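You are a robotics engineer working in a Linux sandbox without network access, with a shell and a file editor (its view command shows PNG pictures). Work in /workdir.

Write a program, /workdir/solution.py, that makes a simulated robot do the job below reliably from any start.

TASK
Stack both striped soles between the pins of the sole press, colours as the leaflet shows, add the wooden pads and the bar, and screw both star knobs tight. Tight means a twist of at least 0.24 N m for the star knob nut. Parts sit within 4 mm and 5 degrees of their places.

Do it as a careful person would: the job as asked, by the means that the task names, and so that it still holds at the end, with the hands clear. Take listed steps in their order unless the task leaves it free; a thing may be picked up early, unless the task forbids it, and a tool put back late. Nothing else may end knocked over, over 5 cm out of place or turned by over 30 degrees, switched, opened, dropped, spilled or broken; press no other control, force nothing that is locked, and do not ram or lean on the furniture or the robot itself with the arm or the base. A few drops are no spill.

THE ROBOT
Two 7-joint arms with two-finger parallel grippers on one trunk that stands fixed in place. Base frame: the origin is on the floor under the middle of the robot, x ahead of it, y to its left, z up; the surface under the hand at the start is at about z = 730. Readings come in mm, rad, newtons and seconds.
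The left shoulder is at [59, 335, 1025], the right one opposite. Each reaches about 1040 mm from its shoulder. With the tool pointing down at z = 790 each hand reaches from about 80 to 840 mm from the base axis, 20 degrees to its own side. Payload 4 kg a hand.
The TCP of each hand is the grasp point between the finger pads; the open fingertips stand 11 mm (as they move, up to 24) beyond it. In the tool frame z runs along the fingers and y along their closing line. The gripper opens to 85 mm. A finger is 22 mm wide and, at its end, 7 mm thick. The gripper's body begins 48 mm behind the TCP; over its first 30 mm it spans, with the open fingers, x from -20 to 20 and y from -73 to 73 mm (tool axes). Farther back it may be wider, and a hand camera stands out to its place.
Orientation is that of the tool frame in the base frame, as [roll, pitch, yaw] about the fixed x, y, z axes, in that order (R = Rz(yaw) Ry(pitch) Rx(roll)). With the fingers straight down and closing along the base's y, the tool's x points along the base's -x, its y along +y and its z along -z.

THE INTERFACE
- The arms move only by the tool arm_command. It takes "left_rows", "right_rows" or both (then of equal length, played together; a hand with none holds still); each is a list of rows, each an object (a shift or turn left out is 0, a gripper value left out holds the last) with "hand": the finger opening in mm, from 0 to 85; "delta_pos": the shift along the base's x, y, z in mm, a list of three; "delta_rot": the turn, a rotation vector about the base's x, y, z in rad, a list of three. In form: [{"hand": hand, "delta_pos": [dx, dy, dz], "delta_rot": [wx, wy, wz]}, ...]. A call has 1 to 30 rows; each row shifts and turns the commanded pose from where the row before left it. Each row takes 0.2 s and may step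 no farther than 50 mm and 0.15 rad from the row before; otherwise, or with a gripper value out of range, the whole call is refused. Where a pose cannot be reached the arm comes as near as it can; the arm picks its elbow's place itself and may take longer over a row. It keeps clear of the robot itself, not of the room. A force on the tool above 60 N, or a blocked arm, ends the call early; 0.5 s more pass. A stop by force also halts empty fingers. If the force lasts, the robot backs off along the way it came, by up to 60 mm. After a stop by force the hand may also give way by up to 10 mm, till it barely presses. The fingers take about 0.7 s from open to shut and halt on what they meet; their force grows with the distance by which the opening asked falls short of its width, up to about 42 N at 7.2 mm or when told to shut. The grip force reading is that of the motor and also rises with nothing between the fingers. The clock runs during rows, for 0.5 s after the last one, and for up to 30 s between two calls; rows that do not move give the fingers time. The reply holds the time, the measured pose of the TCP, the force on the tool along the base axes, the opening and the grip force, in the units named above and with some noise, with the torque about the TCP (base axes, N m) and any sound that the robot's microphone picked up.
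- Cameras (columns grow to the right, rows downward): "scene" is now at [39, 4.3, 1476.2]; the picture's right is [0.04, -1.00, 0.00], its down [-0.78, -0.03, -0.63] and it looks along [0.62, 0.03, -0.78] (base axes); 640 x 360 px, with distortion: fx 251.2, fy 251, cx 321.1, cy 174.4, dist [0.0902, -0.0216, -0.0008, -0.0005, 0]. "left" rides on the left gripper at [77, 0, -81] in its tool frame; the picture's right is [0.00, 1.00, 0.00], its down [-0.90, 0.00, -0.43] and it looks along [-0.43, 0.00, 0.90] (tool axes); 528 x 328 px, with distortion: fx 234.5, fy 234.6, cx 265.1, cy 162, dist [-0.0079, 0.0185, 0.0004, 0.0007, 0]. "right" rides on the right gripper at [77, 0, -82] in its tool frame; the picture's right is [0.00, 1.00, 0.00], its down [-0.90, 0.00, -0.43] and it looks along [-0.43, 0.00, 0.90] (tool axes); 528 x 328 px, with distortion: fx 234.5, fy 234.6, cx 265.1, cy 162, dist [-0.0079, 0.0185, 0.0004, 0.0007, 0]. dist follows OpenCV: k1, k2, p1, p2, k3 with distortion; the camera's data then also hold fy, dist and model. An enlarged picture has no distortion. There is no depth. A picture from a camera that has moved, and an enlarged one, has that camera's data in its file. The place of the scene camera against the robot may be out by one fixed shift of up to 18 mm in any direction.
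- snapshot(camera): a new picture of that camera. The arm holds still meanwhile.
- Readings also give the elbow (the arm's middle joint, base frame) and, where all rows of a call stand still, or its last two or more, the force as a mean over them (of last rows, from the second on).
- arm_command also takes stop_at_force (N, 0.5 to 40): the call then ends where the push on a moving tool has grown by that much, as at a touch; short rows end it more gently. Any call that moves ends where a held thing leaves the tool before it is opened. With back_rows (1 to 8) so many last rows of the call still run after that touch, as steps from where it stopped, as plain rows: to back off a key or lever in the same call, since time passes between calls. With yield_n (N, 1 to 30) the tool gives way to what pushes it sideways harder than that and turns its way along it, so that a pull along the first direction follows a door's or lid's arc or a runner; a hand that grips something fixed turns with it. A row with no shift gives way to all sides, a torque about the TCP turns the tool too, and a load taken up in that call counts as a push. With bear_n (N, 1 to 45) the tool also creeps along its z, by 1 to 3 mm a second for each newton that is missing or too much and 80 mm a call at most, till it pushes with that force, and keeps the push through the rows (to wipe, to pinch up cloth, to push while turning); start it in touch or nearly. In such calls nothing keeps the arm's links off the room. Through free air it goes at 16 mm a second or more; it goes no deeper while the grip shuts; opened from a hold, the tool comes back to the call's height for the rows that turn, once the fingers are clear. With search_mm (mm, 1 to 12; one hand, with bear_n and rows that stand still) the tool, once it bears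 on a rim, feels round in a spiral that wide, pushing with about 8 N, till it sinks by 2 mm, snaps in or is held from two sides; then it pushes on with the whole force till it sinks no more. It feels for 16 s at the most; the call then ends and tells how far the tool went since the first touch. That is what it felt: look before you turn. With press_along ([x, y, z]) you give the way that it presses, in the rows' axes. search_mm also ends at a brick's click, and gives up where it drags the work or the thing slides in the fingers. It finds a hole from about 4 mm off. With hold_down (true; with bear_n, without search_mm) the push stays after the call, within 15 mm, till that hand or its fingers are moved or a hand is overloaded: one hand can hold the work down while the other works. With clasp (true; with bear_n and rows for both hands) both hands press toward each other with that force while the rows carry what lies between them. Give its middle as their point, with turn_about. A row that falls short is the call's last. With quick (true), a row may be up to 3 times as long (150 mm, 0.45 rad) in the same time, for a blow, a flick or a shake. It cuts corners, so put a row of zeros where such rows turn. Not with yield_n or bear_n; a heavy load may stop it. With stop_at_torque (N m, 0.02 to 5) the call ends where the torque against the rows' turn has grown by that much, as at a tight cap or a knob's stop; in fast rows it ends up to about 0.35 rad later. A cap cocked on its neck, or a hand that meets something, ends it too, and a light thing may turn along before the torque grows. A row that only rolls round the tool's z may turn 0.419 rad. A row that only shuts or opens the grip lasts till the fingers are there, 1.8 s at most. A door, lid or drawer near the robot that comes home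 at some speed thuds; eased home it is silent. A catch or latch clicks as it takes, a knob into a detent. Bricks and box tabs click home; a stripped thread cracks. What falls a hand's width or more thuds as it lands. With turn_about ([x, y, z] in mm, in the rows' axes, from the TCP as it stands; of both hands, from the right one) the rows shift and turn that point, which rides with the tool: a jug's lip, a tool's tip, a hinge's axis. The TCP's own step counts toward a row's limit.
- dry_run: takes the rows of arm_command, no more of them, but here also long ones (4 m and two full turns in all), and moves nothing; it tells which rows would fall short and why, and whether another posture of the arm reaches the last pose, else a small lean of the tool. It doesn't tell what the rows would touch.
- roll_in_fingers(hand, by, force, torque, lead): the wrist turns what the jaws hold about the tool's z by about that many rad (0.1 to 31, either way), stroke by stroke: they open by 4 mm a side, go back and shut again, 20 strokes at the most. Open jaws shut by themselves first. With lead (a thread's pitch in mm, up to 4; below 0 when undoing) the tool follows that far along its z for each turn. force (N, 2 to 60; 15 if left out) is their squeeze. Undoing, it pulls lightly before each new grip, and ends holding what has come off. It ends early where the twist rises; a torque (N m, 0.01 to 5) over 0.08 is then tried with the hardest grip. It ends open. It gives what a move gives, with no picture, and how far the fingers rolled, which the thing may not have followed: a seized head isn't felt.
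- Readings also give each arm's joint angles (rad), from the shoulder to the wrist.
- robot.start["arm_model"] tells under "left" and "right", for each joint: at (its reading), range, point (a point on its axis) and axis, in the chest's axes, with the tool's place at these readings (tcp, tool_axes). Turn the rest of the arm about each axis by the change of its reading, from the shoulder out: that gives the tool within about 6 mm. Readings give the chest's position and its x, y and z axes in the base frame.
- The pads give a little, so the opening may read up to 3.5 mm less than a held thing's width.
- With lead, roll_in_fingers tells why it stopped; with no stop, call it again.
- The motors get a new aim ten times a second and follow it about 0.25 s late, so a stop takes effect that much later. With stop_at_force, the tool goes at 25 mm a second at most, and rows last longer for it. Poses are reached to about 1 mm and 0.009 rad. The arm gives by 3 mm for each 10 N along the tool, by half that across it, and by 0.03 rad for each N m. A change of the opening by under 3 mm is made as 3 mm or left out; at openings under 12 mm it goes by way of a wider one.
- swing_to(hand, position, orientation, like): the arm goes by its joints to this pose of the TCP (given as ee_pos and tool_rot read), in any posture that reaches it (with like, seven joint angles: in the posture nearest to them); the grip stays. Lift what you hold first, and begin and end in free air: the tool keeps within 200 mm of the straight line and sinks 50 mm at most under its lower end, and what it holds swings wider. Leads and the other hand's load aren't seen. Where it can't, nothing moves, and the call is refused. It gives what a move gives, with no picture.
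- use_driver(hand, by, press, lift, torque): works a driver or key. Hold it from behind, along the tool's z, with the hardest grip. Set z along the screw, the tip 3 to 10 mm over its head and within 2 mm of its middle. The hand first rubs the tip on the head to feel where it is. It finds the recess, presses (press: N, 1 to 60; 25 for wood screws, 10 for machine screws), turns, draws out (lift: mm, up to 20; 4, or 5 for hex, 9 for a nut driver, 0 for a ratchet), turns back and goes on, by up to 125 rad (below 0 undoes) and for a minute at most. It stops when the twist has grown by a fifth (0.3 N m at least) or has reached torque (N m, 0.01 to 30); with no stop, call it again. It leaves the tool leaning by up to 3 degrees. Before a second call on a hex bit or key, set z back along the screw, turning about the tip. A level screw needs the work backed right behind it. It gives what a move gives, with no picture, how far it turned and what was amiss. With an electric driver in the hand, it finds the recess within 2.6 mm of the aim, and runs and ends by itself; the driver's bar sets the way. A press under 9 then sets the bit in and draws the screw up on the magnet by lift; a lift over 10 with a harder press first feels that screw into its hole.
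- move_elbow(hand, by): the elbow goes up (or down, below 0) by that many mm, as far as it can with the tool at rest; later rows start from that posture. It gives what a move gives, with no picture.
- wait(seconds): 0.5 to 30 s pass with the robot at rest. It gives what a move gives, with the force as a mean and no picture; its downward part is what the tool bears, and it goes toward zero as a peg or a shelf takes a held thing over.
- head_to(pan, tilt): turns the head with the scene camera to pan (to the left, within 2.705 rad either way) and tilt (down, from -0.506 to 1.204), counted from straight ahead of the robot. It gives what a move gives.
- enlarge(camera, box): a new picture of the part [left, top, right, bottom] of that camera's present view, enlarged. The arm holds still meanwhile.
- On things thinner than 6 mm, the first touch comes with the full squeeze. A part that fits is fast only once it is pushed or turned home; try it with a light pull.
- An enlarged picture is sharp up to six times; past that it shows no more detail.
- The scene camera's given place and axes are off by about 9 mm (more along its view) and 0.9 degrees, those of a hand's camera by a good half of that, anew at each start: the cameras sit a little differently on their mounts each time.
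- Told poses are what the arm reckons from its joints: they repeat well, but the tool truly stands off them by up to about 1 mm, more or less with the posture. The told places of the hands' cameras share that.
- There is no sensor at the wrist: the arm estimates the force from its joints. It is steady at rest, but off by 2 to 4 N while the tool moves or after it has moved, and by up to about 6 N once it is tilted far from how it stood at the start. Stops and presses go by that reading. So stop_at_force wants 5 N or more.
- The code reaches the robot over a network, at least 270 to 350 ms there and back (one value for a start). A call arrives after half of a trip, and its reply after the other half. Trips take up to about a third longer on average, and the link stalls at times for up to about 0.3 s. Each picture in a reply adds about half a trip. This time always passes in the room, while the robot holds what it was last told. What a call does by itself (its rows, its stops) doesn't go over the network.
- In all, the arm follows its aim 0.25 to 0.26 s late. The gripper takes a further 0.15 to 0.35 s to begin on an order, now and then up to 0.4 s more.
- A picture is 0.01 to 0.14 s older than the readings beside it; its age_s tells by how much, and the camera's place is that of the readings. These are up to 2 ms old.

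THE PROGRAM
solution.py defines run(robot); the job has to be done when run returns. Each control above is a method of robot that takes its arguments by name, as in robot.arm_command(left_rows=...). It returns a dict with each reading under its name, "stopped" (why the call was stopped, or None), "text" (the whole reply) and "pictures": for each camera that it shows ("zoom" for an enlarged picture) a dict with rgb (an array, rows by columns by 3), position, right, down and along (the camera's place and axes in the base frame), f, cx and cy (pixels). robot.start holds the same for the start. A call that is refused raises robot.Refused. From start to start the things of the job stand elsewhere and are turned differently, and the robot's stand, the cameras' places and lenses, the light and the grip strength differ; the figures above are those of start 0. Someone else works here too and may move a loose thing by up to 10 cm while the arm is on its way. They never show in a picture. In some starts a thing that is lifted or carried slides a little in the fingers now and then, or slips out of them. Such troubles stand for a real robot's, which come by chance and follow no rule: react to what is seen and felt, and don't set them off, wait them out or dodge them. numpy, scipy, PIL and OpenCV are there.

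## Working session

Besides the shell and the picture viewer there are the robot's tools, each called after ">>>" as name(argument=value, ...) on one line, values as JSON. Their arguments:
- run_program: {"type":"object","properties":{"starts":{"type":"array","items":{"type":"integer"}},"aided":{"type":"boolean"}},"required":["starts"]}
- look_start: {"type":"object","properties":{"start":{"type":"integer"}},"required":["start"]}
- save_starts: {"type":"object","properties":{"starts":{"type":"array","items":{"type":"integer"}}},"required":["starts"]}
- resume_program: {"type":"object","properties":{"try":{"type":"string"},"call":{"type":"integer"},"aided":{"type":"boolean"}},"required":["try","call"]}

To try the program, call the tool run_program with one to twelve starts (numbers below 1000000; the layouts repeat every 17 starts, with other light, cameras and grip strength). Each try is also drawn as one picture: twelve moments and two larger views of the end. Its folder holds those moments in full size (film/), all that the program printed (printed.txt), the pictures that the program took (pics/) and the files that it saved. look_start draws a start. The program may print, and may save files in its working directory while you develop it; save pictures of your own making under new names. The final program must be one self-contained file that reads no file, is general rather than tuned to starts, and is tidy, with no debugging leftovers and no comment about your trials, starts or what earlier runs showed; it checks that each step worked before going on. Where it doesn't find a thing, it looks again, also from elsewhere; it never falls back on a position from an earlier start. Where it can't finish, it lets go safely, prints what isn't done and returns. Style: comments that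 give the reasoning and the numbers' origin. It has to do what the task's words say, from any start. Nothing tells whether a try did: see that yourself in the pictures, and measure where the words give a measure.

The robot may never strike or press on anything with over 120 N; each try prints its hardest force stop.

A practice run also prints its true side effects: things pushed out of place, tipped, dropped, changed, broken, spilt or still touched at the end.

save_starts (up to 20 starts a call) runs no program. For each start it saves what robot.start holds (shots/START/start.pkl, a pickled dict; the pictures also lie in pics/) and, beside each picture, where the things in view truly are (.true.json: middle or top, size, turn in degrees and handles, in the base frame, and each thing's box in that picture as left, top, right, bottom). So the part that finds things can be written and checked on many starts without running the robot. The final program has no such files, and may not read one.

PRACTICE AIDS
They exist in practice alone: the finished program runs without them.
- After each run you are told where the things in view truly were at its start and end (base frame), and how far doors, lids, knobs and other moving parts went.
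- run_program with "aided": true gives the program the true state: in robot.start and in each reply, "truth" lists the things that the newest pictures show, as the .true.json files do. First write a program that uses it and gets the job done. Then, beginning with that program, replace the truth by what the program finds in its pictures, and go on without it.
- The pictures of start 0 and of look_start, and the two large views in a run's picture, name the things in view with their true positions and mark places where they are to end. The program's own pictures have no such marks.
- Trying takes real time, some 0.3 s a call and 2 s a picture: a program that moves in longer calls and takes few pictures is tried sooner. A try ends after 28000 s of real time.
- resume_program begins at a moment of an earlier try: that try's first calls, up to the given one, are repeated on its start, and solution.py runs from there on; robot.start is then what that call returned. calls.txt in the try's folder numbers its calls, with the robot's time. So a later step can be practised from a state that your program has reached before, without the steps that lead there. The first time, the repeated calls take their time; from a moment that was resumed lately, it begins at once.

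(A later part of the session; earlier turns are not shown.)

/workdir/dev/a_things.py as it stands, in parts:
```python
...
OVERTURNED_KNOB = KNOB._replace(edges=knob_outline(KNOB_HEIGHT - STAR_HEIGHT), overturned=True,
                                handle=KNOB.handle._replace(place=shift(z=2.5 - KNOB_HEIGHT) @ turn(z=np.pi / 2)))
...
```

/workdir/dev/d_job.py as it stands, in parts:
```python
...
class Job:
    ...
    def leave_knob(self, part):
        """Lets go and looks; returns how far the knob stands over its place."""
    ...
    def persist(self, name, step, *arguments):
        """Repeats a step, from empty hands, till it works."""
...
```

>>> run_program(starts=[139,135,146,147,148,149,150,151,152,153,154,155])

```text
start 139: the program ran to its end; ended at 1348 s after 467 calls; force stops 0; side effects: none; picture: runs/043_start139/film.png
truly, at the start (base frame, mm): black sole layer middle [666.0, 221.0, 745.0], turned 84.0 degrees; orange sole layer middle [496.0, 327.0, 745.0], turned 84.0 degrees; white sole layer middle [657.0, 133.0, 745.0], turned 84.0 degrees; blue sole layer middle [478.0, 151.0, 745.0], turned 84.0 degrees; yellow sole layer middle [675.0, 308.0, 745.0], turned 84.0 degrees; pressure pad middle [487.0, 239.0, 749.0], turned 84.0 degrees; black sole layer middle [493.0, -410.0, 745.0], turned -83.0 degrees; orange sole layer middle [682.0, -475.0, 745.0], turned -83.0 degrees; white sole layer middle [482.0, -322.0, 745.0], turned -83.0 degrees; blue sole layer middle [672.0, -388.0, 745.0], turned -83.0 degrees; yellow sole layer middle [504.0, -497.0, 745.0], turned -83.0 degrees; pressure pad middle [661.0, -300.0, 749.0], turned -83.0 degrees; press bar middle [704.0, -69.0, 737.0], turned -94.0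 degrees; star knob nut middle [423.0, -32.0, 740.0], turned 17.0 degrees; star knob nut middle [394.0, -151.0, 740.0], turned 153.0 degrees; slatted rest middle [577.0, 230.0, 736.0], turned -96.0 degrees
truly, at the end (base frame, mm): black sole layer middle [549.0, -22.0, 745.0], turned 91.0 degrees; orange sole layer middle [550.0, -23.0, 751.0], turned 91.0 degrees; white sole layer middle [550.0, -22.0, 757.0], turned 91.0 degrees; blue sole layer middle [550.0, -22.0, 763.0], turned 91.0 degrees; yellow sole layer middle [550.0, -22.0, 769.0], turned 91.0 degrees; pressure pad middle [549.0, -22.0, 779.0], turned 90.0 degrees; black sole layer middle [550.0, -118.0, 745.0], turned -91.0 degrees; orange sole layer middle [550.0, -118.0, 751.0], turned -91.0 degrees; white sole layer middle [550.0, -118.0, 757.0], turned -91.0 degrees; blue sole layer middle [550.0, -118.0, 763.0], turned -91.0 degrees; yellow sole layer middle [550.0, -118.0, 768.0], turned -91.0 degrees; pressure pad middle [549.0, -117.0, 778.0], turned -90.0 degrees; press bar middle [549.0, -70.0, 793.0], turned -90.0 degrees; star knob nut middle [550.0, -186.0, 810.0], turned 87.0 degrees; star knob nut middle [550.0, 46.0, 810.0], turned 43.0 degrees; header card middle [545.0, -658.0, 805.0], turned 0.0 degrees
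The left knob holds a twist of 0.45 N m.
The right knob holds a twist of 0.44 N m.
The left knob holds a twist of 0.43 N m.
The job is done.

start 135: the program ran to its end; ended at 1353 s after 475 calls; force stops 0; side effects: none; picture: runs/043_start135/film.png
truly, at the start (base frame, mm): black sole layer middle [720.0, 269.0, 745.0], turned 88.0 degrees; orange sole layer middle [543.0, 364.0, 745.0], turned 88.0 degrees; white sole layer middle [716.0, 181.0, 745.0], turned 88.0 degrees; blue sole layer middle [537.0, 188.0, 745.0], turned 88.0 degrees; yellow sole layer middle [723.0, 357.0, 745.0], turned 88.0 degrees; pressure pad middle [540.0, 276.0, 749.0], turned 88.0 degrees; black sole layer middle [558.0, -366.0, 745.0], turned -79.0 degrees; orange sole layer middle [752.0, -419.0, 745.0], turned -79.0 degrees; white sole layer middle [542.0, -280.0, 745.0], turned -79.0 degrees; blue sole layer middle [735.0, -332.0, 745.0], turned -79.0 degrees; yellow sole layer middle [575.0, -453.0, 745.0], turned -79.0 degrees; pressure pad middle [718.0, -246.0, 749.0], turned -79.0 degrees; press bar middle [825.0, -29.0, 737.0], turned -96.0 degrees; star knob nut middle [491.0, -98.0, 740.0], turned -129.0 degrees; star knob nut middle [523.0, 38.0, 740.0], turned -9.0 degrees; slatted rest middle [630.0, 273.0, 736.0], turned -92.0 degrees
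truly, at the end (base frame, mm): black sole layer middle [649.0, 28.0, 745.0], turned 90.0 degrees; orange sole layer middle [650.0, 28.0, 751.0], turned 90.0 degrees; white sole layer middle [649.0, 28.0, 757.0], turned 90.0 degrees; blue sole layer middle [649.0, 28.0, 763.0], turned 91.0 degrees; yellow sole layer middle [650.0, 28.0, 769.0], turned 91.0 degrees; pressure pad middle [650.0, 28.0, 779.0], turned 90.0 degrees; orange sole layer middle [649.0, -67.0, 751.0], turned -90.0 degrees; white sole layer middle [649.0, -68.0, 757.0], turned -91.0 degrees; blue sole layer middle [650.0, -67.0, 763.0], turned -91.0 degrees; pressure pad middle [649.0, -67.0, 778.0], turned -90.0 degrees; press bar middle [650.0, -20.0, 793.0], turned -90.0 degrees; star knob nut middle [650.0, -136.0, 810.0], turned -59.0 degrees; star knob nut middle [650.0, 96.0, 810.0], turned -110.0 degrees; header card middle [645.0, -608.0, 805.0], turned 0.0 degrees; one-slot divider middle [645.0, -643.0, 755.0], turned 0.0 degrees; three-slot divider middle [645.0, -681.0, 755.0], turned 0.0 degrees
The left knob: it is not where it was.
The left knob holds a twist of 0.58 N m.
The right knob holds a twist of 0.58 N m.
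The left knob holds a twist of 0.59 N m.
The job is done.

start 146: the program ran to its end; ended at 1368 s after 472 calls; force stops 0; side effects: none; picture: runs/043_start146/film.png
truly, at the start (base frame, mm): black sole layer middle [728.0, 305.0, 745.0], turned 87.0 degrees; orange sole layer middle [553.0, 404.0, 745.0], turned 87.0 degrees; white sole layer middle [723.0, 217.0, 745.0], turned 87.0 degrees; blue sole layer middle [543.0, 228.0, 745.0], turned 87.0 degrees; yellow sole layer middle [733.0, 393.0, 745.0], turned 87.0 degrees; pressure pad middle [548.0, 316.0, 749.0], turned 87.0 degrees; black sole layer middle [561.0, -352.0, 745.0], turned -77.0 degrees; orange sole layer middle [756.0, -396.0, 745.0], turned -77.0 degrees; white sole layer middle [541.0, -266.0, 745.0], turned -77.0 degrees; blue sole layer middle [736.0, -311.0, 745.0], turned -77.0 degrees; yellow sole layer middle [581.0, -437.0, 745.0], turned -77.0 degrees; pressure pad middle [716.0, -225.0, 749.0], turned -77.0 degrees; press bar middle [796.0, -10.0, 737.0], turned -91.0 degrees; star knob nut middle [469.0, 33.0, 740.0], turned -165.0 degrees; star knob nut middle [484.0, -45.0, 740.0], turned 69.0 degrees; slatted rest middle [638.0, 311.0, 736.0], turned -93.0 degrees
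truly, at the end (base frame, mm): black sole layer middle [650.0, 28.0, 745.0], turned 91.0 degrees; orange sole layer middle [650.0, 27.0, 751.0], turned 90.0 degrees; white sole layer middle [650.0, 28.0, 757.0], turned 90.0 degrees; blue sole layer middle [650.0, 28.0, 763.0], turned 91.0 degrees; yellow sole layer middle [650.0, 28.0, 769.0], turned 90.0 degrees; pressure pad middle [650.0, 27.0, 779.0], turned 90.0 degrees; black sole layer middle [649.0, -68.0, 745.0], turned -91.0 degrees; orange sole layer middle [650.0, -68.0, 751.0], turned -91.0 degrees; white sole layer middle [649.0, -68.0, 757.0], turned -91.0 degrees; blue sole layer middle [650.0, -68.0, 763.0], turned -91.0 degrees; yellow sole layer middle [650.0, -68.0, 768.0], turned -91.0 degrees; pressure pad middle [650.0, -67.0, 778.0], turned -90.0 degrees; press bar middle [650.0, -19.0, 793.0], turned -90.0 degrees; star knob nut middle [650.0, 96.0, 810.0], turned 118.0 degrees; star knob nut middle [650.0, -136.0, 810.0], turned 140.0 degrees; header card middle [645.0, -608.0, 805.0], turned 0.0 degrees
The left knob: it is not where it was.
The left knob holds a twist of 0.71 N m.
The right knob holds a twist of 0.71 N m.
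The left knob holds a twist of 0.60 N m.
The job is done.

start 147: the program ran to its end; ended at 1334 s after 449 calls; force stops 0; side effects: none; picture: runs/043_start147/film.png
truly, at the start (base frame, mm): black sole layer middle [710.0, 182.0, 745.0], turned 87.0 degrees; orange sole layer middle [534.0, 278.0, 745.0], turned 87.0 degrees; white sole layer middle [706.0, 94.0, 745.0], turned 87.0 degrees; blue sole layer middle [527.0, 102.0, 745.0], turned 87.0 degrees; yellow sole layer middle [714.0, 269.0, 745.0], turned 87.0 degrees; pressure pad middle [530.0, 190.0, 749.0], turned 87.0 degrees; black sole layer middle [529.0, -441.0, 745.0], turned -80.0 degrees; orange sole layer middle [722.0, -496.0, 745.0], turned -80.0 degrees; white sole layer middle [514.0, -355.0, 745.0], turned -80.0 degrees; blue sole layer middle [706.0, -409.0, 745.0], turned -80.0 degrees; yellow sole layer middle [545.0, -528.0, 745.0], turned -80.0 degrees; pressure pad middle [691.0, -323.0, 749.0], turned -80.0 degrees; press bar middle [723.0, -120.0, 737.0], turned -90.0 degrees; star knob nut middle [433.0, -182.0, 740.0], turned 121.0 degrees; star knob nut middle [455.0, -120.0, 740.0], turned 70.0 degrees; slatted rest middle [618.0, -426.0, 736.0], turned -80.0 degrees
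truly, at the end (base frame, mm): black sole layer middle [599.0, -72.0, 745.0], turned 91.0 degrees; orange sole layer middle [600.0, -73.0, 751.0], turned 91.0 degrees; white sole layer middle [599.0, -72.0, 757.0], turned 91.0 degrees; blue sole layer middle [600.0, -73.0, 763.0], turned 91.0 degrees; yellow sole layer middle [599.0, -72.0, 769.0], turned 91.0 degrees; pressure pad middle [599.0, -72.0, 779.0], turned 90.0 degrees; black sole layer middle [599.0, -168.0, 745.0], turned -91.0 degrees; orange sole layer middle [600.0, -168.0, 751.0], turned -91.0 degrees; white sole layer middle [599.0, -168.0, 757.0], turned -91.0 degrees; blue sole layer middle [599.0, -167.0, 763.0], turned -90.0 degrees; yellow sole layer middle [599.0, -168.0, 768.0], turned -91.0 degrees; pressure pad middle [600.0, -167.0, 778.0], turned -90.0 degrees; press bar middle [599.0, -119.0, 793.0], turned -90.0 degrees; star knob nut middle [600.0, -236.0, 810.0], turned -139.0 degrees; star knob nut middle [600.0, -4.0, 810.0], turned -33.0 degrees; header card middle [595.0, -708.0, 805.0], turned 0.0 degrees
The left knob holds a twist of 0.55 N m.
The right knob holds a twist of 0.56 N m.
The left knob holds a twist of 0.58 N m.
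The job is done.

start 148: the program ran to its end; ended at 1305 s after 472 calls; force stops 0; side effects: none; picture: runs/043_start148/film.png
truly, at the start (base frame, mm): black sole layer middle [702.0, 180.0, 745.0], turned 88.0 degrees; orange sole layer middle [526.0, 275.0, 745.0], turned 88.0 degrees; white sole layer middle [698.0, 92.0, 745.0], turned 88.0 degrees; blue sole layer middle [518.0, 99.0, 745.0], turned 88.0 degrees; yellow sole layer middle [705.0, 268.0, 745.0], turned 88.0 degrees; pressure pad middle [522.0, 187.0, 749.0], turned 88.0 degrees; black sole layer middle [526.0, -449.0, 745.0], turned -91.0 degrees; orange sole layer middle [705.0, -540.0, 745.0], turned -91.0 degrees; white sole layer middle [527.0, -361.0, 745.0], turned -91.0 degrees; blue sole layer middle [706.0, -452.0, 745.0], turned -91.0 degrees; yellow sole layer middle [525.0, -537.0, 745.0], turned -91.0 degrees; pressure pad middle [707.0, -364.0, 749.0], turned -91.0 degrees; press bar middle [717.0, -106.0, 737.0], turned -89.0 degrees; star knob nut middle [484.0, -66.0, 740.0], turned -47.0 degrees; star knob nut middle [419.0, -82.0, 740.0], turned 177.0 degrees; slatted rest middle [612.0, 184.0, 736.0], turned -92.0 degrees
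truly, at the end (base frame, mm): black sole layer middle [600.0, -72.0, 745.0], turned 91.0 degrees; orange sole layer middle [600.0, -72.0, 751.0], turned 90.0 degrees; white sole layer middle [600.0, -72.0, 757.0], turned 91.0 degrees; blue sole layer middle [600.0, -72.0, 763.0], turned 90.0 degrees; yellow sole layer middle [599.0, -72.0, 769.0], turned 91.0 degrees; pressure pad middle [600.0, -72.0, 779.0], turned 90.0 degrees; black sole layer middle [600.0, -168.0, 745.0], turned -91.0 degrees; orange sole layer middle [601.0, -168.0, 751.0], turned -90.0 degrees; white sole layer middle [600.0, -168.0, 757.0], turned -91.0 degrees; blue sole layer middle [600.0, -167.0, 763.0], turned -91.0 degrees; yellow sole layer middle [599.0, -168.0, 768.0], turned -91.0 degrees; pressure pad middle [600.0, -168.0, 778.0], turned -90.0 degrees; press bar middle [599.0, -120.0, 793.0], turned -90.0 degrees; star knob nut middle [600.0, -236.0, 810.0], turned 55.0 degrees; star knob nut middle [600.0, -4.0, 810.0], turned 113.0 degrees; header card middle [595.0, -708.0, 805.0], turned 0.0 degrees
The left knob holds a twist of 0.62 N m.
The right knob holds a twist of 0.87 N m.
The left knob holds a twist of 0.84 N m.
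The job is done.

start 149: the program ran to its end; ended at 1341 s after 467 calls; force stops 0; side effects: none; picture: runs/043_start149/film.png
truly, at the start (base frame, mm): black sole layer middle [697.0, 213.0, 745.0], turned 91.0 degrees; orange sole layer middle [515.0, 297.0, 745.0], turned 91.0 degrees; white sole layer middle [700.0, 125.0, 745.0], turned 91.0 degrees; blue sole layer middle [520.0, 121.0, 745.0], turned 91.0 degrees; yellow sole layer middle [695.0, 301.0, 745.0], turned 91.0 degrees; pressure pad middle [517.0, 209.0, 749.0], turned 91.0 degrees; black sole layer middle [496.0, -466.0, 745.0], turned -82.0 degrees; orange sole layer middle [686.0, -529.0, 745.0], turned -82.0 degrees; white sole layer middle [484.0, -379.0, 745.0], turned -82.0 degrees; blue sole layer middle [674.0, -442.0, 745.0], turned -82.0 degrees; yellow sole layer middle [507.0, -553.0, 745.0], turned -82.0 degrees; pressure pad middle [662.0, -355.0, 749.0], turned -82.0 degrees; press bar middle [721.0, -102.0, 737.0], turned -95.0 degrees; star knob nut middle [411.0, -145.0, 740.0], turned -94.0 degrees; star knob nut middle [434.0, -276.0, 740.0], turned 88.0 degrees; slatted rest middle [585.0, -454.0, 736.0], turned -82.0 degrees
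truly, at the end (base frame, mm): black sole layer middle [550.0, -72.0, 745.0], turned 90.0 degrees; orange sole layer middle [549.0, -72.0, 751.0], turned 90.0 degrees; white sole layer middle [550.0, -72.0, 757.0], turned 90.0 degrees; blue sole layer middle [550.0, -72.0, 763.0], turned 91.0 degrees; yellow sole layer middle [550.0, -72.0, 769.0], turned 91.0 degrees; pressure pad middle [551.0, -73.0, 779.0], turned 90.0 degrees; black sole layer middle [550.0, -167.0, 745.0], turned -90.0 degrees; orange sole layer middle [549.0, -167.0, 751.0], turned -90.0 degrees; white sole layer middle [550.0, -167.0, 757.0], turned -91.0 degrees; blue sole layer middle [550.0, -168.0, 763.0], turned -91.0 degrees; yellow sole layer middle [550.0, -167.0, 769.0], turned -90.0 degrees; pressure pad middle [550.0, -167.0, 779.0], turned -90.0 degrees; press bar middle [549.0, -120.0, 793.0], turned -90.0 degrees; star knob nut middle [550.0, -236.0, 810.0], turned -106.0 degrees; star knob nut middle [550.0, -4.0, 810.0], turned 64.0 degrees; header card middle [545.0, -708.0, 805.0], turned 0.0 degrees
The left knob holds a twist of 0.47 N m.
The right knob holds a twist of 0.55 N m.
The left knob holds a twist of 0.71 N m.
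The job is done.

start 150: the program ran to its end; ended at 1384 s after 456 calls; force stops 0; side effects: none; picture: runs/043_start150/film.png
truly, at the start (base frame, mm): black sole layer middle [629.0, 261.0, 745.0], turned 88.0 degrees; orange sole layer middle [452.0, 354.0, 745.0], turned 88.0 degrees; white sole layer middle [626.0, 173.0, 745.0], turned 88.0 degrees; blue sole layer middle [447.0, 178.0, 745.0], turned 88.0 degrees; yellow sole layer middle [632.0, 348.0, 745.0], turned 88.0 degrees; pressure pad middle [449.0, 266.0, 749.0], turned 88.0 degrees; black sole layer middle [537.0, -328.0, 745.0], turned -101.0 degrees; orange sole layer middle [698.0, -447.0, 745.0], turned -101.0 degrees; white sole layer middle [553.0, -241.0, 745.0], turned -101.0 degrees; blue sole layer middle [714.0, -361.0, 745.0], turned -101.0 degrees; yellow sole layer middle [521.0, -414.0, 745.0], turned -101.0 degrees; pressure pad middle [757.0, -234.0, 748.0], turned 96.0 degrees; press bar middle [725.0, -10.0, 737.0], turned -85.0 degrees; star knob nut middle [389.0, 63.0, 740.0], turned -91.0 degrees; star knob nut middle [423.0, -113.0, 740.0], turned -154.0 degrees; slatted rest middle [539.0, 264.0, 736.0], turned -92.0 degrees
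truly, at the end (base frame, mm): black sole layer middle [550.0, 28.0, 745.0], turned 91.0 degrees; orange sole layer middle [550.0, 27.0, 751.0], turned 91.0 degrees; white sole layer middle [549.0, 28.0, 757.0], turned 91.0 degrees; blue sole layer middle [550.0, 28.0, 763.0], turned 91.0 degrees; yellow sole layer middle [550.0, 28.0, 769.0], turned 91.0 degrees; pressure pad middle [549.0, 27.0, 779.0], turned 90.0 degrees; black sole layer middle [550.0, -67.0, 745.0], turned -91.0 degrees; white sole layer middle [550.0, -68.0, 757.0], turned -91.0 degrees; blue sole layer middle [550.0, -67.0, 763.0], turned -91.0 degrees; pressure pad middle [550.0, -68.0, 778.0], turned -90.0 degrees; press bar middle [551.0, -20.0, 793.0], turned -90.0 degrees; star knob nut middle [550.0, 96.0, 810.0], turned -158.0 degrees; star knob nut middle [550.0, -136.0, 810.0], turned -79.0 degrees; header card middle [545.0, -608.0, 805.0], turned 0.0 degrees; one-slot divider middle [545.0, -643.0, 755.0], turned 0.0 degrees; three-slot divider middle [545.0, -681.0, 755.0], turned 0.0 degrees
The left knob holds a twist of 0.34 N m.
The right knob holds a twist of 0.38 N m.
The left knob holds a twist of 0.54 N m.
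The job is done.

start 151: the program ran to its end; ended at 1342 s after 473 calls; force stops 0; side effects: none; picture: runs/043_start151/film.png
truly, at the start (base frame, mm): black sole layer middle [611.0, 322.0, 745.0], turned 92.0 degrees; orange sole layer middle [428.0, 404.0, 745.0], turned 92.0 degrees; white sole layer middle [614.0, 234.0, 745.0], turned 92.0 degrees; blue sole layer middle [434.0, 228.0, 745.0], turned 92.0 degrees; yellow sole layer middle [608.0, 410.0, 745.0], turned 92.0 degrees; pressure pad middle [431.0, 316.0, 749.0], turned 92.0 degrees; black sole layer middle [437.0, -354.0, 745.0], turned -91.0 degrees; orange sole layer middle [615.0, -445.0, 745.0], turned -91.0 degrees; white sole layer middle [439.0, -266.0, 745.0], turned -91.0 degrees; blue sole layer middle [617.0, -357.0, 745.0], turned -91.0 degrees; yellow sole layer middle [436.0, -442.0, 745.0], turned -91.0 degrees; pressure pad middle [619.0, -269.0, 749.0], turned -91.0 degrees; press bar middle [692.0, -14.0, 737.0], turned -90.0 degrees; star knob nut middle [405.0, 84.0, 740.0], turned 11.0 degrees; star knob nut middle [428.0, -29.0, 740.0], turned -139.0 degrees; slatted rest middle [521.0, 319.0, 736.0], turned -88.0 degrees
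truly, at the end (base frame, mm): black sole layer middle [550.0, 28.0, 745.0], turned 91.0 degrees; orange sole layer middle [550.0, 28.0, 751.0], turned 91.0 degrees; white sole layer middle [549.0, 28.0, 757.0], turned 91.0 degrees; blue sole layer middle [549.0, 28.0, 763.0], turned 91.0 degrees; yellow sole layer middle [550.0, 28.0, 769.0], turned 91.0 degrees; pressure pad middle [550.0, 28.0, 779.0], turned 90.0 degrees; black sole layer middle [549.0, -68.0, 745.0], turned -91.0 degrees; pressure pad middle [550.0, -67.0, 779.0], turned -90.0 degrees; press bar middle [549.0, -20.0, 793.0], turned -90.0 degrees; star knob nut middle [550.0, 96.0, 810.0], turned -98.0 degrees; star knob nut middle [550.0, -136.0, 810.0], turned -79.0 degrees; header card middle [545.0, -608.0, 805.0], turned 0.0 degrees; one-slot divider middle [545.0, -643.0, 755.0], turned 0.0 degrees; slatted rest middle [528.0, -356.0, 736.0], turned -91.0 degrees; three-slot divider middle [545.0, -681.0, 755.0], turned 0.0 degrees; slatted rest middle [521.0, 319.0, 736.0], turned -88.0 degrees
The left knob holds a twist of 0.66 N m.
The right knob holds a twist of 0.73 N m.
The left knob holds a twist of 0.73 N m.
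The job is done.

start 152: the program ran to its end; ended at 1336 s after 464 calls; force stops 0; side effects: none; picture: runs/043_start152/film.png
truly, at the start (base frame, mm): black sole layer middle [720.0, 269.0, 745.0], turned 88.0 degrees; orange sole layer middle [543.0, 364.0, 745.0], turned 88.0 degrees; white sole layer middle [716.0, 181.0, 745.0], turned 88.0 degrees; blue sole layer middle [537.0, 188.0, 745.0], turned 88.0 degrees; yellow sole layer middle [723.0, 357.0, 745.0], turned 88.0 degrees; pressure pad middle [540.0, 276.0, 749.0], turned 88.0 degrees; black sole layer middle [558.0, -366.0, 745.0], turned -79.0 degrees; orange sole layer middle [752.0, -419.0, 745.0], turned -79.0 degrees; white sole layer middle [542.0, -280.0, 745.0], turned -79.0 degrees; blue sole layer middle [735.0, -332.0, 745.0], turned -79.0 degrees; yellow sole layer middle [575.0, -453.0, 745.0], turned -79.0 degrees; pressure pad middle [718.0, -246.0, 749.0], turned -79.0 degrees; press bar middle [825.0, -29.0, 737.0], turned -96.0 degrees; star knob nut middle [491.0, -98.0, 740.0], turned -129.0 degrees; star knob nut middle [523.0, 38.0, 740.0], turned -9.0 degrees; slatted rest middle [647.0, -350.0, 736.0], turned -79.0 degrees
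truly, at the end (base frame, mm): black sole layer middle [650.0, 28.0, 745.0], turned 90.0 degrees; orange sole layer middle [650.0, 28.0, 751.0], turned 90.0 degrees; white sole layer middle [650.0, 28.0, 757.0], turned 90.0 degrees; blue sole layer middle [650.0, 28.0, 763.0], turned 90.0 degrees; yellow sole layer middle [650.0, 28.0, 769.0], turned 90.0 degrees; pressure pad middle [651.0, 27.0, 779.0], turned 90.0 degrees; black sole layer middle [651.0, -67.0, 745.0], turned -91.0 degrees; orange sole layer middle [650.0, -68.0, 751.0], turned -90.0 degrees; white sole layer middle [649.0, -68.0, 757.0], turned -90.0 degrees; blue sole layer middle [650.0, -68.0, 763.0], turned -90.0 degrees; yellow sole layer middle [650.0, -68.0, 769.0], turned -91.0 degrees; pressure pad middle [649.0, -67.0, 779.0], turned -90.0 degrees; press bar middle [650.0, -19.0, 793.0], turned -91.0 degrees; star knob nut middle [650.0, 96.0, 810.0], turned -174.0 degrees; star knob nut middle [650.0, -136.0, 810.0], turned 68.0 degrees; header card middle [645.0, -608.0, 805.0], turned 0.0 degrees
The left knob holds a twist of 0.80 N m.
The right knob holds a twist of 0.72 N m.
The left knob holds a twist of 0.73 N m.
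The job is done.

start 153: the program ran to its end; ended at 1339 s after 476 calls; force stops 0; side effects: none; picture: runs/043_start153/film.png
truly, at the start (base frame, mm): black sole layer middle [723.0, 334.0, 745.0], turned 84.0 degrees; orange sole layer middle [553.0, 440.0, 745.0], turned 84.0 degrees; white sole layer middle [714.0, 246.0, 745.0], turned 84.0 degrees; blue sole layer middle [535.0, 265.0, 745.0], turned 84.0 degrees; yellow sole layer middle [732.0, 422.0, 745.0], turned 84.0 degrees; pressure pad middle [544.0, 353.0, 749.0], turned 84.0 degrees; black sole layer middle [533.0, -267.0, 745.0], turned -87.0 degrees; orange sole layer middle [717.0, -344.0, 745.0], turned -87.0 degrees; white sole layer middle [527.0, -180.0, 745.0], turned -87.0 degrees; blue sole layer middle [712.0, -257.0, 745.0], turned -87.0 degrees; yellow sole layer middle [538.0, -355.0, 745.0], turned -87.0 degrees; pressure pad middle [707.0, -169.0, 749.0], turned -87.0 degrees; press bar middle [789.0, 20.0, 737.0], turned -90.0 degrees; star knob nut middle [532.0, 108.0, 740.0], turned 135.0 degrees; star knob nut middle [492.0, -22.0, 740.0], turned 129.0 degrees; slatted rest middle [623.0, -262.0, 736.0], turned -87.0 degrees
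truly, at the end (base frame, mm): black sole layer middle [649.0, 78.0, 745.0], turned 91.0 degrees; orange sole layer middle [650.0, 78.0, 751.0], turned 91.0 degrees; white sole layer middle [650.0, 78.0, 757.0], turned 91.0 degrees; blue sole layer middle [650.0, 78.0, 763.0], turned 90.0 degrees; yellow sole layer middle [649.0, 78.0, 769.0], turned 91.0 degrees; pressure pad middle [650.0, 78.0, 779.0], turned 90.0 degrees; black sole layer middle [651.0, -18.0, 745.0], turned -90.0 degrees; orange sole layer middle [650.0, -18.0, 751.0], turned -91.0 degrees; white sole layer middle [650.0, -17.0, 757.0], turned -91.0 degrees; blue sole layer middle [650.0, -17.0, 763.0], turned -91.0 degrees; yellow sole layer middle [650.0, -17.0, 769.0], turned -91.0 degrees; pressure pad middle [649.0, -17.0, 779.0], turned -90.0 degrees; press bar middle [649.0, 30.0, 793.0], turned -90.0 degrees; star knob nut middle [650.0, -86.0, 810.0], turned -127.0 degrees; star knob nut middle [650.0, 146.0, 810.0], turned 35.0 degrees; header card middle [645.0, -558.0, 805.0], turned 0.0 degrees
The left knob holds a twist of 0.54 N m.
The right knob holds a twist of 0.82 N m.
The left knob holds a twist of 0.66 N m.
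The job is done.

start 154: the program ran to its end; ended at 1393 s after 488 calls; force stops 0; side effects: none; picture: runs/043_start154/film.png
truly, at the start (base frame, mm): black sole layer middle [772.0, 235.0, 745.0], turned 82.0 degrees; orange sole layer middle [605.0, 346.0, 745.0], turned 82.0 degrees; white sole layer middle [760.0, 147.0, 745.0], turned 82.0 degrees; blue sole layer middle [582.0, 172.0, 745.0], turned 82.0 degrees; yellow sole layer middle [784.0, 322.0, 745.0], turned 82.0 degrees; pressure pad middle [594.0, 259.0, 749.0], turned 82.0 degrees; black sole layer middle [546.0, -394.0, 745.0], turned -81.0 degrees; orange sole layer middle [737.0, -455.0, 745.0], turned -81.0 degrees; white sole layer middle [533.0, -307.0, 745.0], turned -81.0 degrees; blue sole layer middle [724.0, -368.0, 745.0], turned -81.0 degrees; yellow sole layer middle [559.0, -481.0, 745.0], turned -81.0 degrees; pressure pad middle [711.0, -281.0, 749.0], turned -81.0 degrees; press bar middle [781.0, -55.0, 737.0], turned -98.0 degrees; star knob nut middle [537.0, -70.0, 740.0], turned 99.0 degrees; star knob nut middle [475.0, -178.0, 740.0], turned 154.0 degrees; slatted rest middle [636.0, -381.0, 736.0], turned -81.0 degrees
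truly, at the end (base frame, mm): black sole layer middle [650.0, -22.0, 745.0], turned 91.0 degrees; orange sole layer middle [650.0, -23.0, 751.0], turned 90.0 degrees; white sole layer middle [649.0, -22.0, 757.0], turned 91.0 degrees; blue sole layer middle [649.0, -22.0, 763.0], turned 91.0 degrees; yellow sole layer middle [650.0, -22.0, 769.0], turned 91.0 degrees; pressure pad middle [650.0, -23.0, 779.0], turned 90.0 degrees; black sole layer middle [650.0, -118.0, 745.0], turned -90.0 degrees; orange sole layer middle [650.0, -118.0, 751.0], turned -91.0 degrees; white sole layer middle [650.0, -118.0, 757.0], turned -91.0 degrees; blue sole layer middle [649.0, -118.0, 763.0], turned -91.0 degrees; pressure pad middle [649.0, -117.0, 778.0], turned -90.0 degrees; press bar middle [650.0, -70.0, 793.0], turned 90.0 degrees; star knob nut middle [650.0, -186.0, 810.0], turned 91.0 degrees; star knob nut middle [650.0, 46.0, 810.0], turned 47.0 degrees; header card middle [645.0, -658.0, 805.0], turned 0.0 degrees; slatted rest middle [636.0, -381.0, 736.0], turned -81.0 degrees
The bar: the right arm did not arrive (stopped in row 6 (right hand): the held thing left the tool; the commanded pose is now the measured one).
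The left knob holds a twist of 0.39 N m.
The right knob holds a twist of 0.39 N m.
The left knob holds a twist of 0.33 N m.
The job is done.

start 155: the program ran to its end; ended at 1344 s after 476 calls; force stops 0; side effects: none; picture: runs/043_start155/film.png
truly, at the start (base frame, mm): black sole layer middle [671.0, 278.0, 745.0], turned 89.0 degrees; orange sole layer middle [493.0, 370.0, 745.0], turned 89.0 degrees; white sole layer middle [669.0, 190.0, 745.0], turned 89.0 degrees; blue sole layer middle [489.0, 194.0, 745.0], turned 89.0 degrees; yellow sole layer middle [673.0, 366.0, 745.0], turned 89.0 degrees; pressure pad middle [491.0, 282.0, 749.0], turned 89.0 degrees; black sole layer middle [502.0, -336.0, 745.0], turned -95.0 degrees; orange sole layer middle [673.0, -440.0, 745.0], turned -95.0 degrees; white sole layer middle [510.0, -248.0, 745.0], turned -95.0 degrees; blue sole layer middle [681.0, -352.0, 745.0], turned -95.0 degrees; yellow sole layer middle [494.0, -423.0, 745.0], turned -95.0 degrees; pressure pad middle [689.0, -264.0, 749.0], turned -95.0 degrees; press bar middle [740.0, -6.0, 737.0], turned -99.0 degrees; star knob nut middle [487.0, -148.0, 740.0], turned 59.0 degrees; star knob nut middle [473.0, -13.0, 740.0], turned -129.0 degrees; slatted rest middle [592.0, -344.0, 736.0], turned -95.0 degrees
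truly, at the end (base frame, mm): black sole layer middle [600.0, 28.0, 745.0], turned 91.0 degrees; orange sole layer middle [600.0, 28.0, 751.0], turned 91.0 degrees; white sole layer middle [600.0, 28.0, 757.0], turned 90.0 degrees; blue sole layer middle [599.0, 28.0, 763.0], turned 91.0 degrees; yellow sole layer middle [599.0, 27.0, 769.0], turned 90.0 degrees; pressure pad middle [599.0, 28.0, 779.0], turned 90.0 degrees; black sole layer middle [600.0, -68.0, 745.0], turned -90.0 degrees; orange sole layer middle [600.0, -68.0, 751.0], turned -91.0 degrees; white sole layer middle [600.0, -68.0, 757.0], turned -91.0 degrees; blue sole layer middle [600.0, -68.0, 763.0], turned -91.0 degrees; pressure pad middle [600.0, -68.0, 778.0], turned -90.0 degrees; press bar middle [599.0, -20.0, 793.0], turned -90.0 degrees; star knob nut middle [600.0, -136.0, 810.0], turned 149.0 degrees; star knob nut middle [600.0, 96.0, 810.0], turned 111.0 degrees; header card middle [595.0, -608.0, 805.0], turned 0.0 degrees; one-slot divider middle [595.0, -643.0, 755.0], turned 0.0 degrees
The left knob holds a twist of 0.56 N m.
The right knob holds a twist of 0.53 N m.
The left knob holds a twist of 0.67 N m.
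The job is done.
```

```bash
cd /workdir; cat dev/stripes.py; python dev/stripes.py runs/043_start135 runs/043_start150 runs/043_start151 runs/043_start154 runs/043_start155 runs/042_start134 runs/042_start135 runs/042_start136 runs/042_start137 runs/042_start138 runs/042_start141 runs/042_start142 runs/042_start144; cat dev/build.sh
```

```text
"""the last scene zoom of each try (taken with the bar down): shows both heels"""
import sys, glob, json, os, cv2
sys.path.insert(0, '/workdir/dev'); from mont import mont
ims, labels = [], []
for d in sys.argv[1:]:
    ps = [p for p in sorted(glob.glob(d + '/pics/*_zoom.png')) if json.load(open(p[:-4] + '.json'))['position'][2] > 1300]
    ims.append(cv2.imread(ps[-1])); labels.append(d.split('/')[-1])
mont(ims, cols=3, size=(512, 288), labels=labels)
#!/bin/bash
# build.sh [final | path of state pickle to resume from]
cd /workdir
cat dev/a_things.py dev/b_vision.py dev/c_arm.py dev/d_job.py > solution.py
if [ "$1" != final ]; then cat dev/e_debug.py >> solution.py; [ -f dev/f_extra.py ] && cat dev/f_extra.py >> solution.py; if [ -n "$1" ]; then echo "RESUME = '/workdir/$1'" >> solution.py; else echo "RESUME = None" >> solution.py; fi; fi
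python -m pyflakes solution.py 2>/dev/null; python -c "exec(open('solution.py').read())"
```

View /workdir/tmp/all.png

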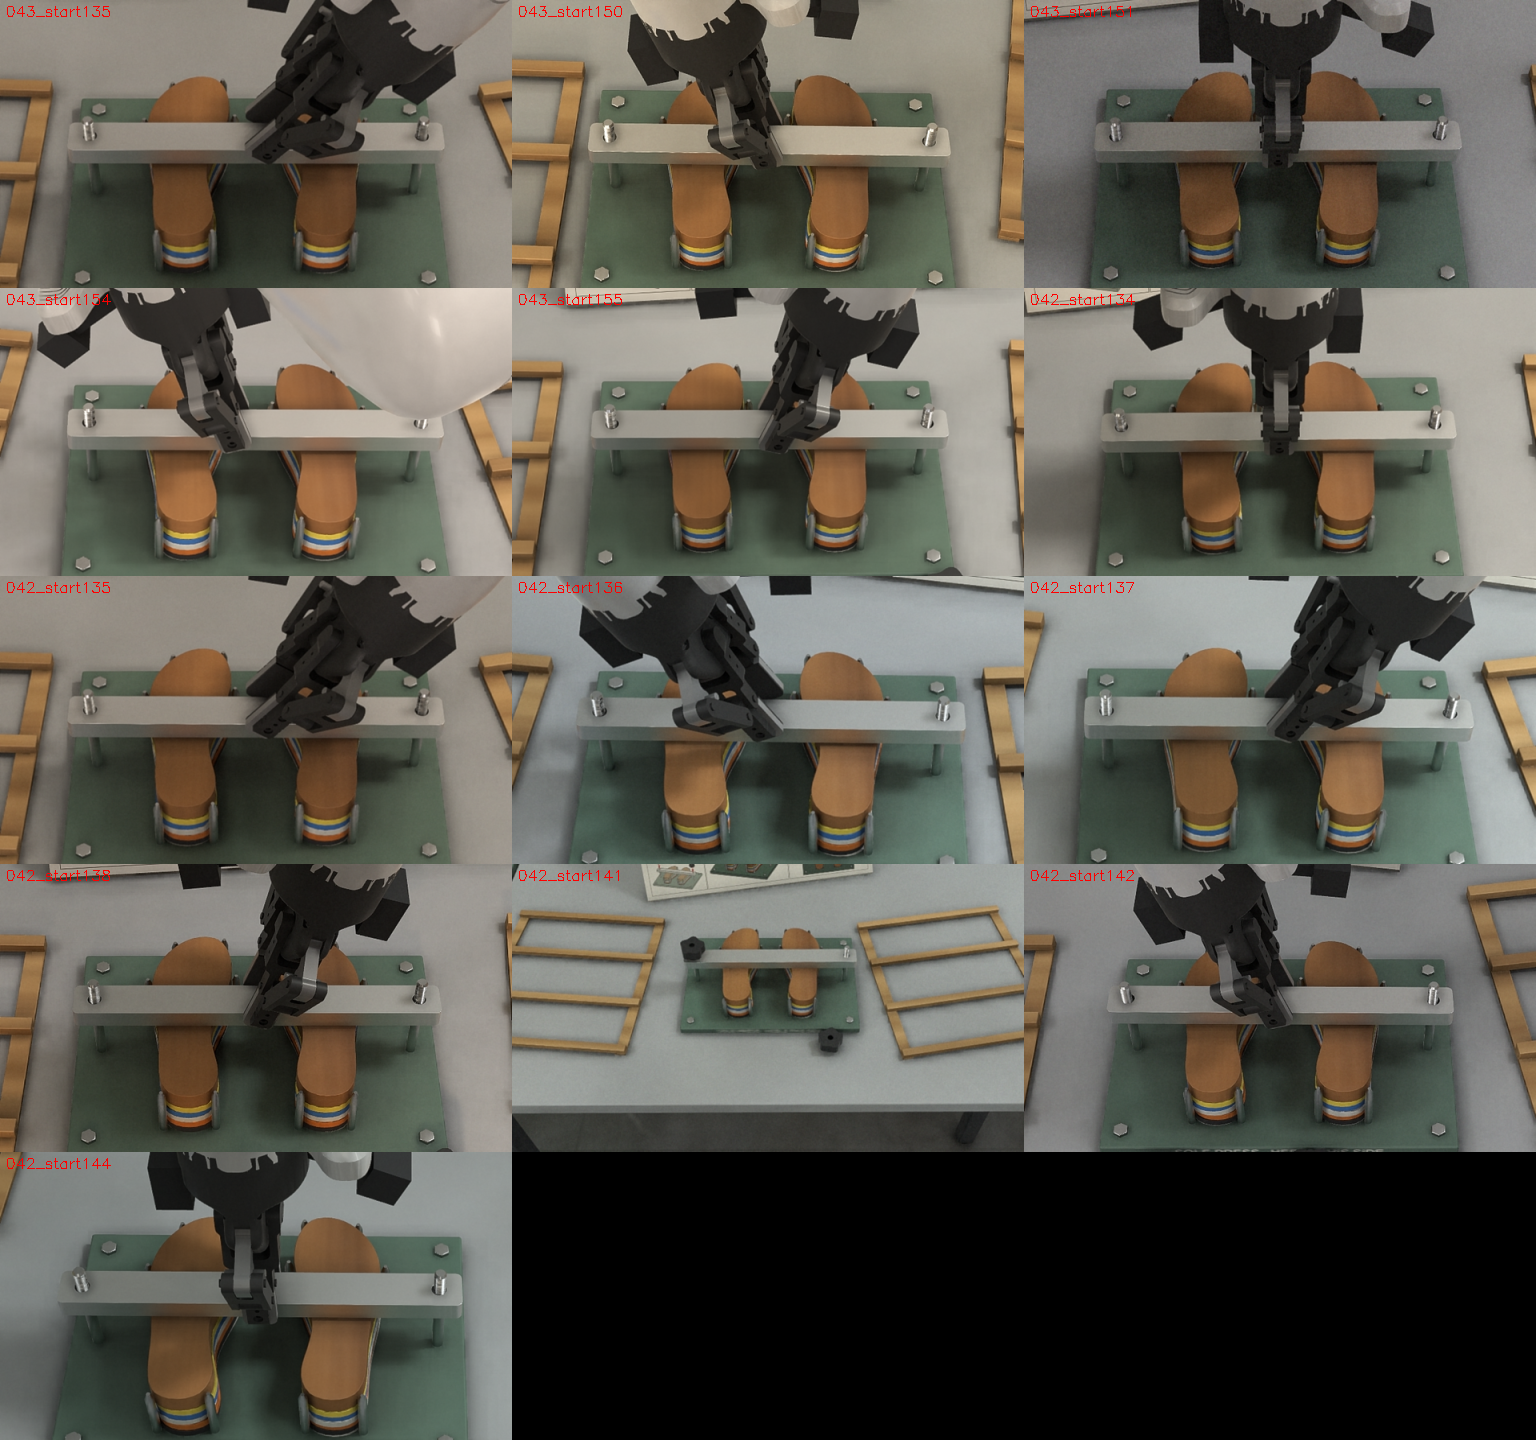

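```bash
cd /workdir; sed -n 90,141p dev/e_debug.py | cut -c1-220
```

```text
        if DBG['fits']:
            views, thing, f = max(DBG['fits'], key=lambda x: x[2].support)
            print('   K [%d t%.0f] %s sup %.2f n%d yaw %.1f' % (DBG['calls'], DBG['t'], part.name, f.support, len(DBG['fits']), np.degrees(yaw_of(f.pose)) % 72), true_near(thing, f.pose), '| seat', difference(part.arm.pr
            overlay(views, thing, f.pose, 'knob')
            if f.support < 0.8: pickle.dump(dict(views=[(v.rgb.astype(np.float16), v.pose, v.f, v.centre, v.free > .5) for v in views], name=part.name, fits=[x[2].pose for x in DBG['fits']], tool=part.arm.pose, gap=part.
Job.see_knob = staticmethod(see_knob)
_wr = Arm.wrench
def wrench(self, angle):
    log = []; cmd = self.command
    def c(rows, **k): r = cmd(rows, **k); log.append((round(self.twist, 2), self.gap, self.reading[self.name + '_finger_force'])); return r
    self.command = c
    try: t = _wr(self, angle)
    finally: del self.command
    print('   W [%d] %s %.2f twist %.2f' % (DBG['calls'], self.name, angle, t), [x[0] for x in log], [x[1] for x in log[:-1]], log[-2][2]); return t
Arm.wrench = wrench
def after_grip(self, a, g, cpu, failed):
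    if g: print('GRIP', a[0].name, g.arm.name, 'hold', pp(g.hold @ DOWN), 'roll', np.degrees(rotvec(g.roll)), 'cpu %.1f' % cpu, g.arm.reading[g.arm.name + '_joint angles'])
wrap(Job, 'choose_grip', after_grip)
_rr = Job.reach_round
def reach_round(arm, goal, height):
    print('      reach', pp(goal @ DOWN), 'aside %.1f' % DBG['aside'][0], 'room %.1f' % DBG['aside'][1]); _rr(arm, goal, height)
Job.reach_round = staticmethod(reach_round)
_mr = most_room
def most_room(boxes, tool, points):
    r = _mr(boxes, tool, points); DBG['aside'] = difference(tool, r[1])[1], r[0]; return r
def save_state(job, name):
    pickle.dump(dict(arms=[{k: v for k, v in a.__dict__.items() if k not in ('robot', 'reading')} for a in job.arms], parts=[(p.pose, p.done, p.lost) for p in job.parts],
                     job={k: v for k, v in job.__dict__.items() if k not in ('robot', 'arms', 'parts', 'load')}, pics=job.robot.start['pictures']), open(name, 'wb'))
_add = Job.add
def add(self, part):
    if part.done: return
    print('== %s at call %d t %.0f' % (part.name, DBG['calls'], DBG['t'])); save_state(self, 's%03d.pkl' % DBG['calls']); _add(self, part)
Job.add = add
_run = run
def run(robot):
    spy = Spy(robot)
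    try:
        if RESUME:
            s = pickle.load(open(RESUME, 'rb')); spy.start = dict(robot.start, pictures=s['pics']); DBG['calls'] = int(RESUME[-7:-4])
            def resumed(job):
                job.__dict__.update(s['job'])
                for a, d in zip(job.arms, s['arms']): a.__dict__.update(d)
                for p, d in zip(job.parts, s['parts']): p.pose, p.done, p.lost, p.thing = (d + (False,))[:3] + (p.postures[0],)
                Job.survey, survey = (lambda j, p: setattr(Job, 'survey', survey)), Job.survey
            Job.find_press = resumed
        _run(spy)
    except Exception: print(traceback.format_exc())

    if 'truth' in robot.start:
        spy.snapshot(camera='scene'); print('FINAL', [(t['name'].split()[0], t['centre'], t.get('yaw'), t.get('tilt')) for t in DBG['truth'] if any(k in t['name'] for k in ('layer', 'pad', 'bar', 'knob'))])
    print('\n'.join('.' + ' ' * 399 for _ in range(6)))
    print('END calls', DBG['calls'], 't', DBG['t'], 'cpu', time.process_time())
```

```bash
cd /workdir; cat > dev/f_extra.py <<'E'

def do(self):
    self.persist("press", self.find_press)
    left, right = self.parts[-2:]
    self.persist("survey", self.survey, self.parts)
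    left.thing = OVERTURNED_KNOB
    print('== left, wrong label'); self.persist(left.name, self.put_in, left); self.leave_knob(left)
    right.thing = OVERTURNED_KNOB
    check = Job.check_way_up
    def once(arm, part): Job.check_way_up = staticmethod(check)
    Job.check_way_up = staticmethod(once)
    print('== right, really flipped'); self.persist(right.name, self.put_in, right); self.leave_knob(right)
Job.do = do
E
dev/build.sh
```

```text
(no output)
```

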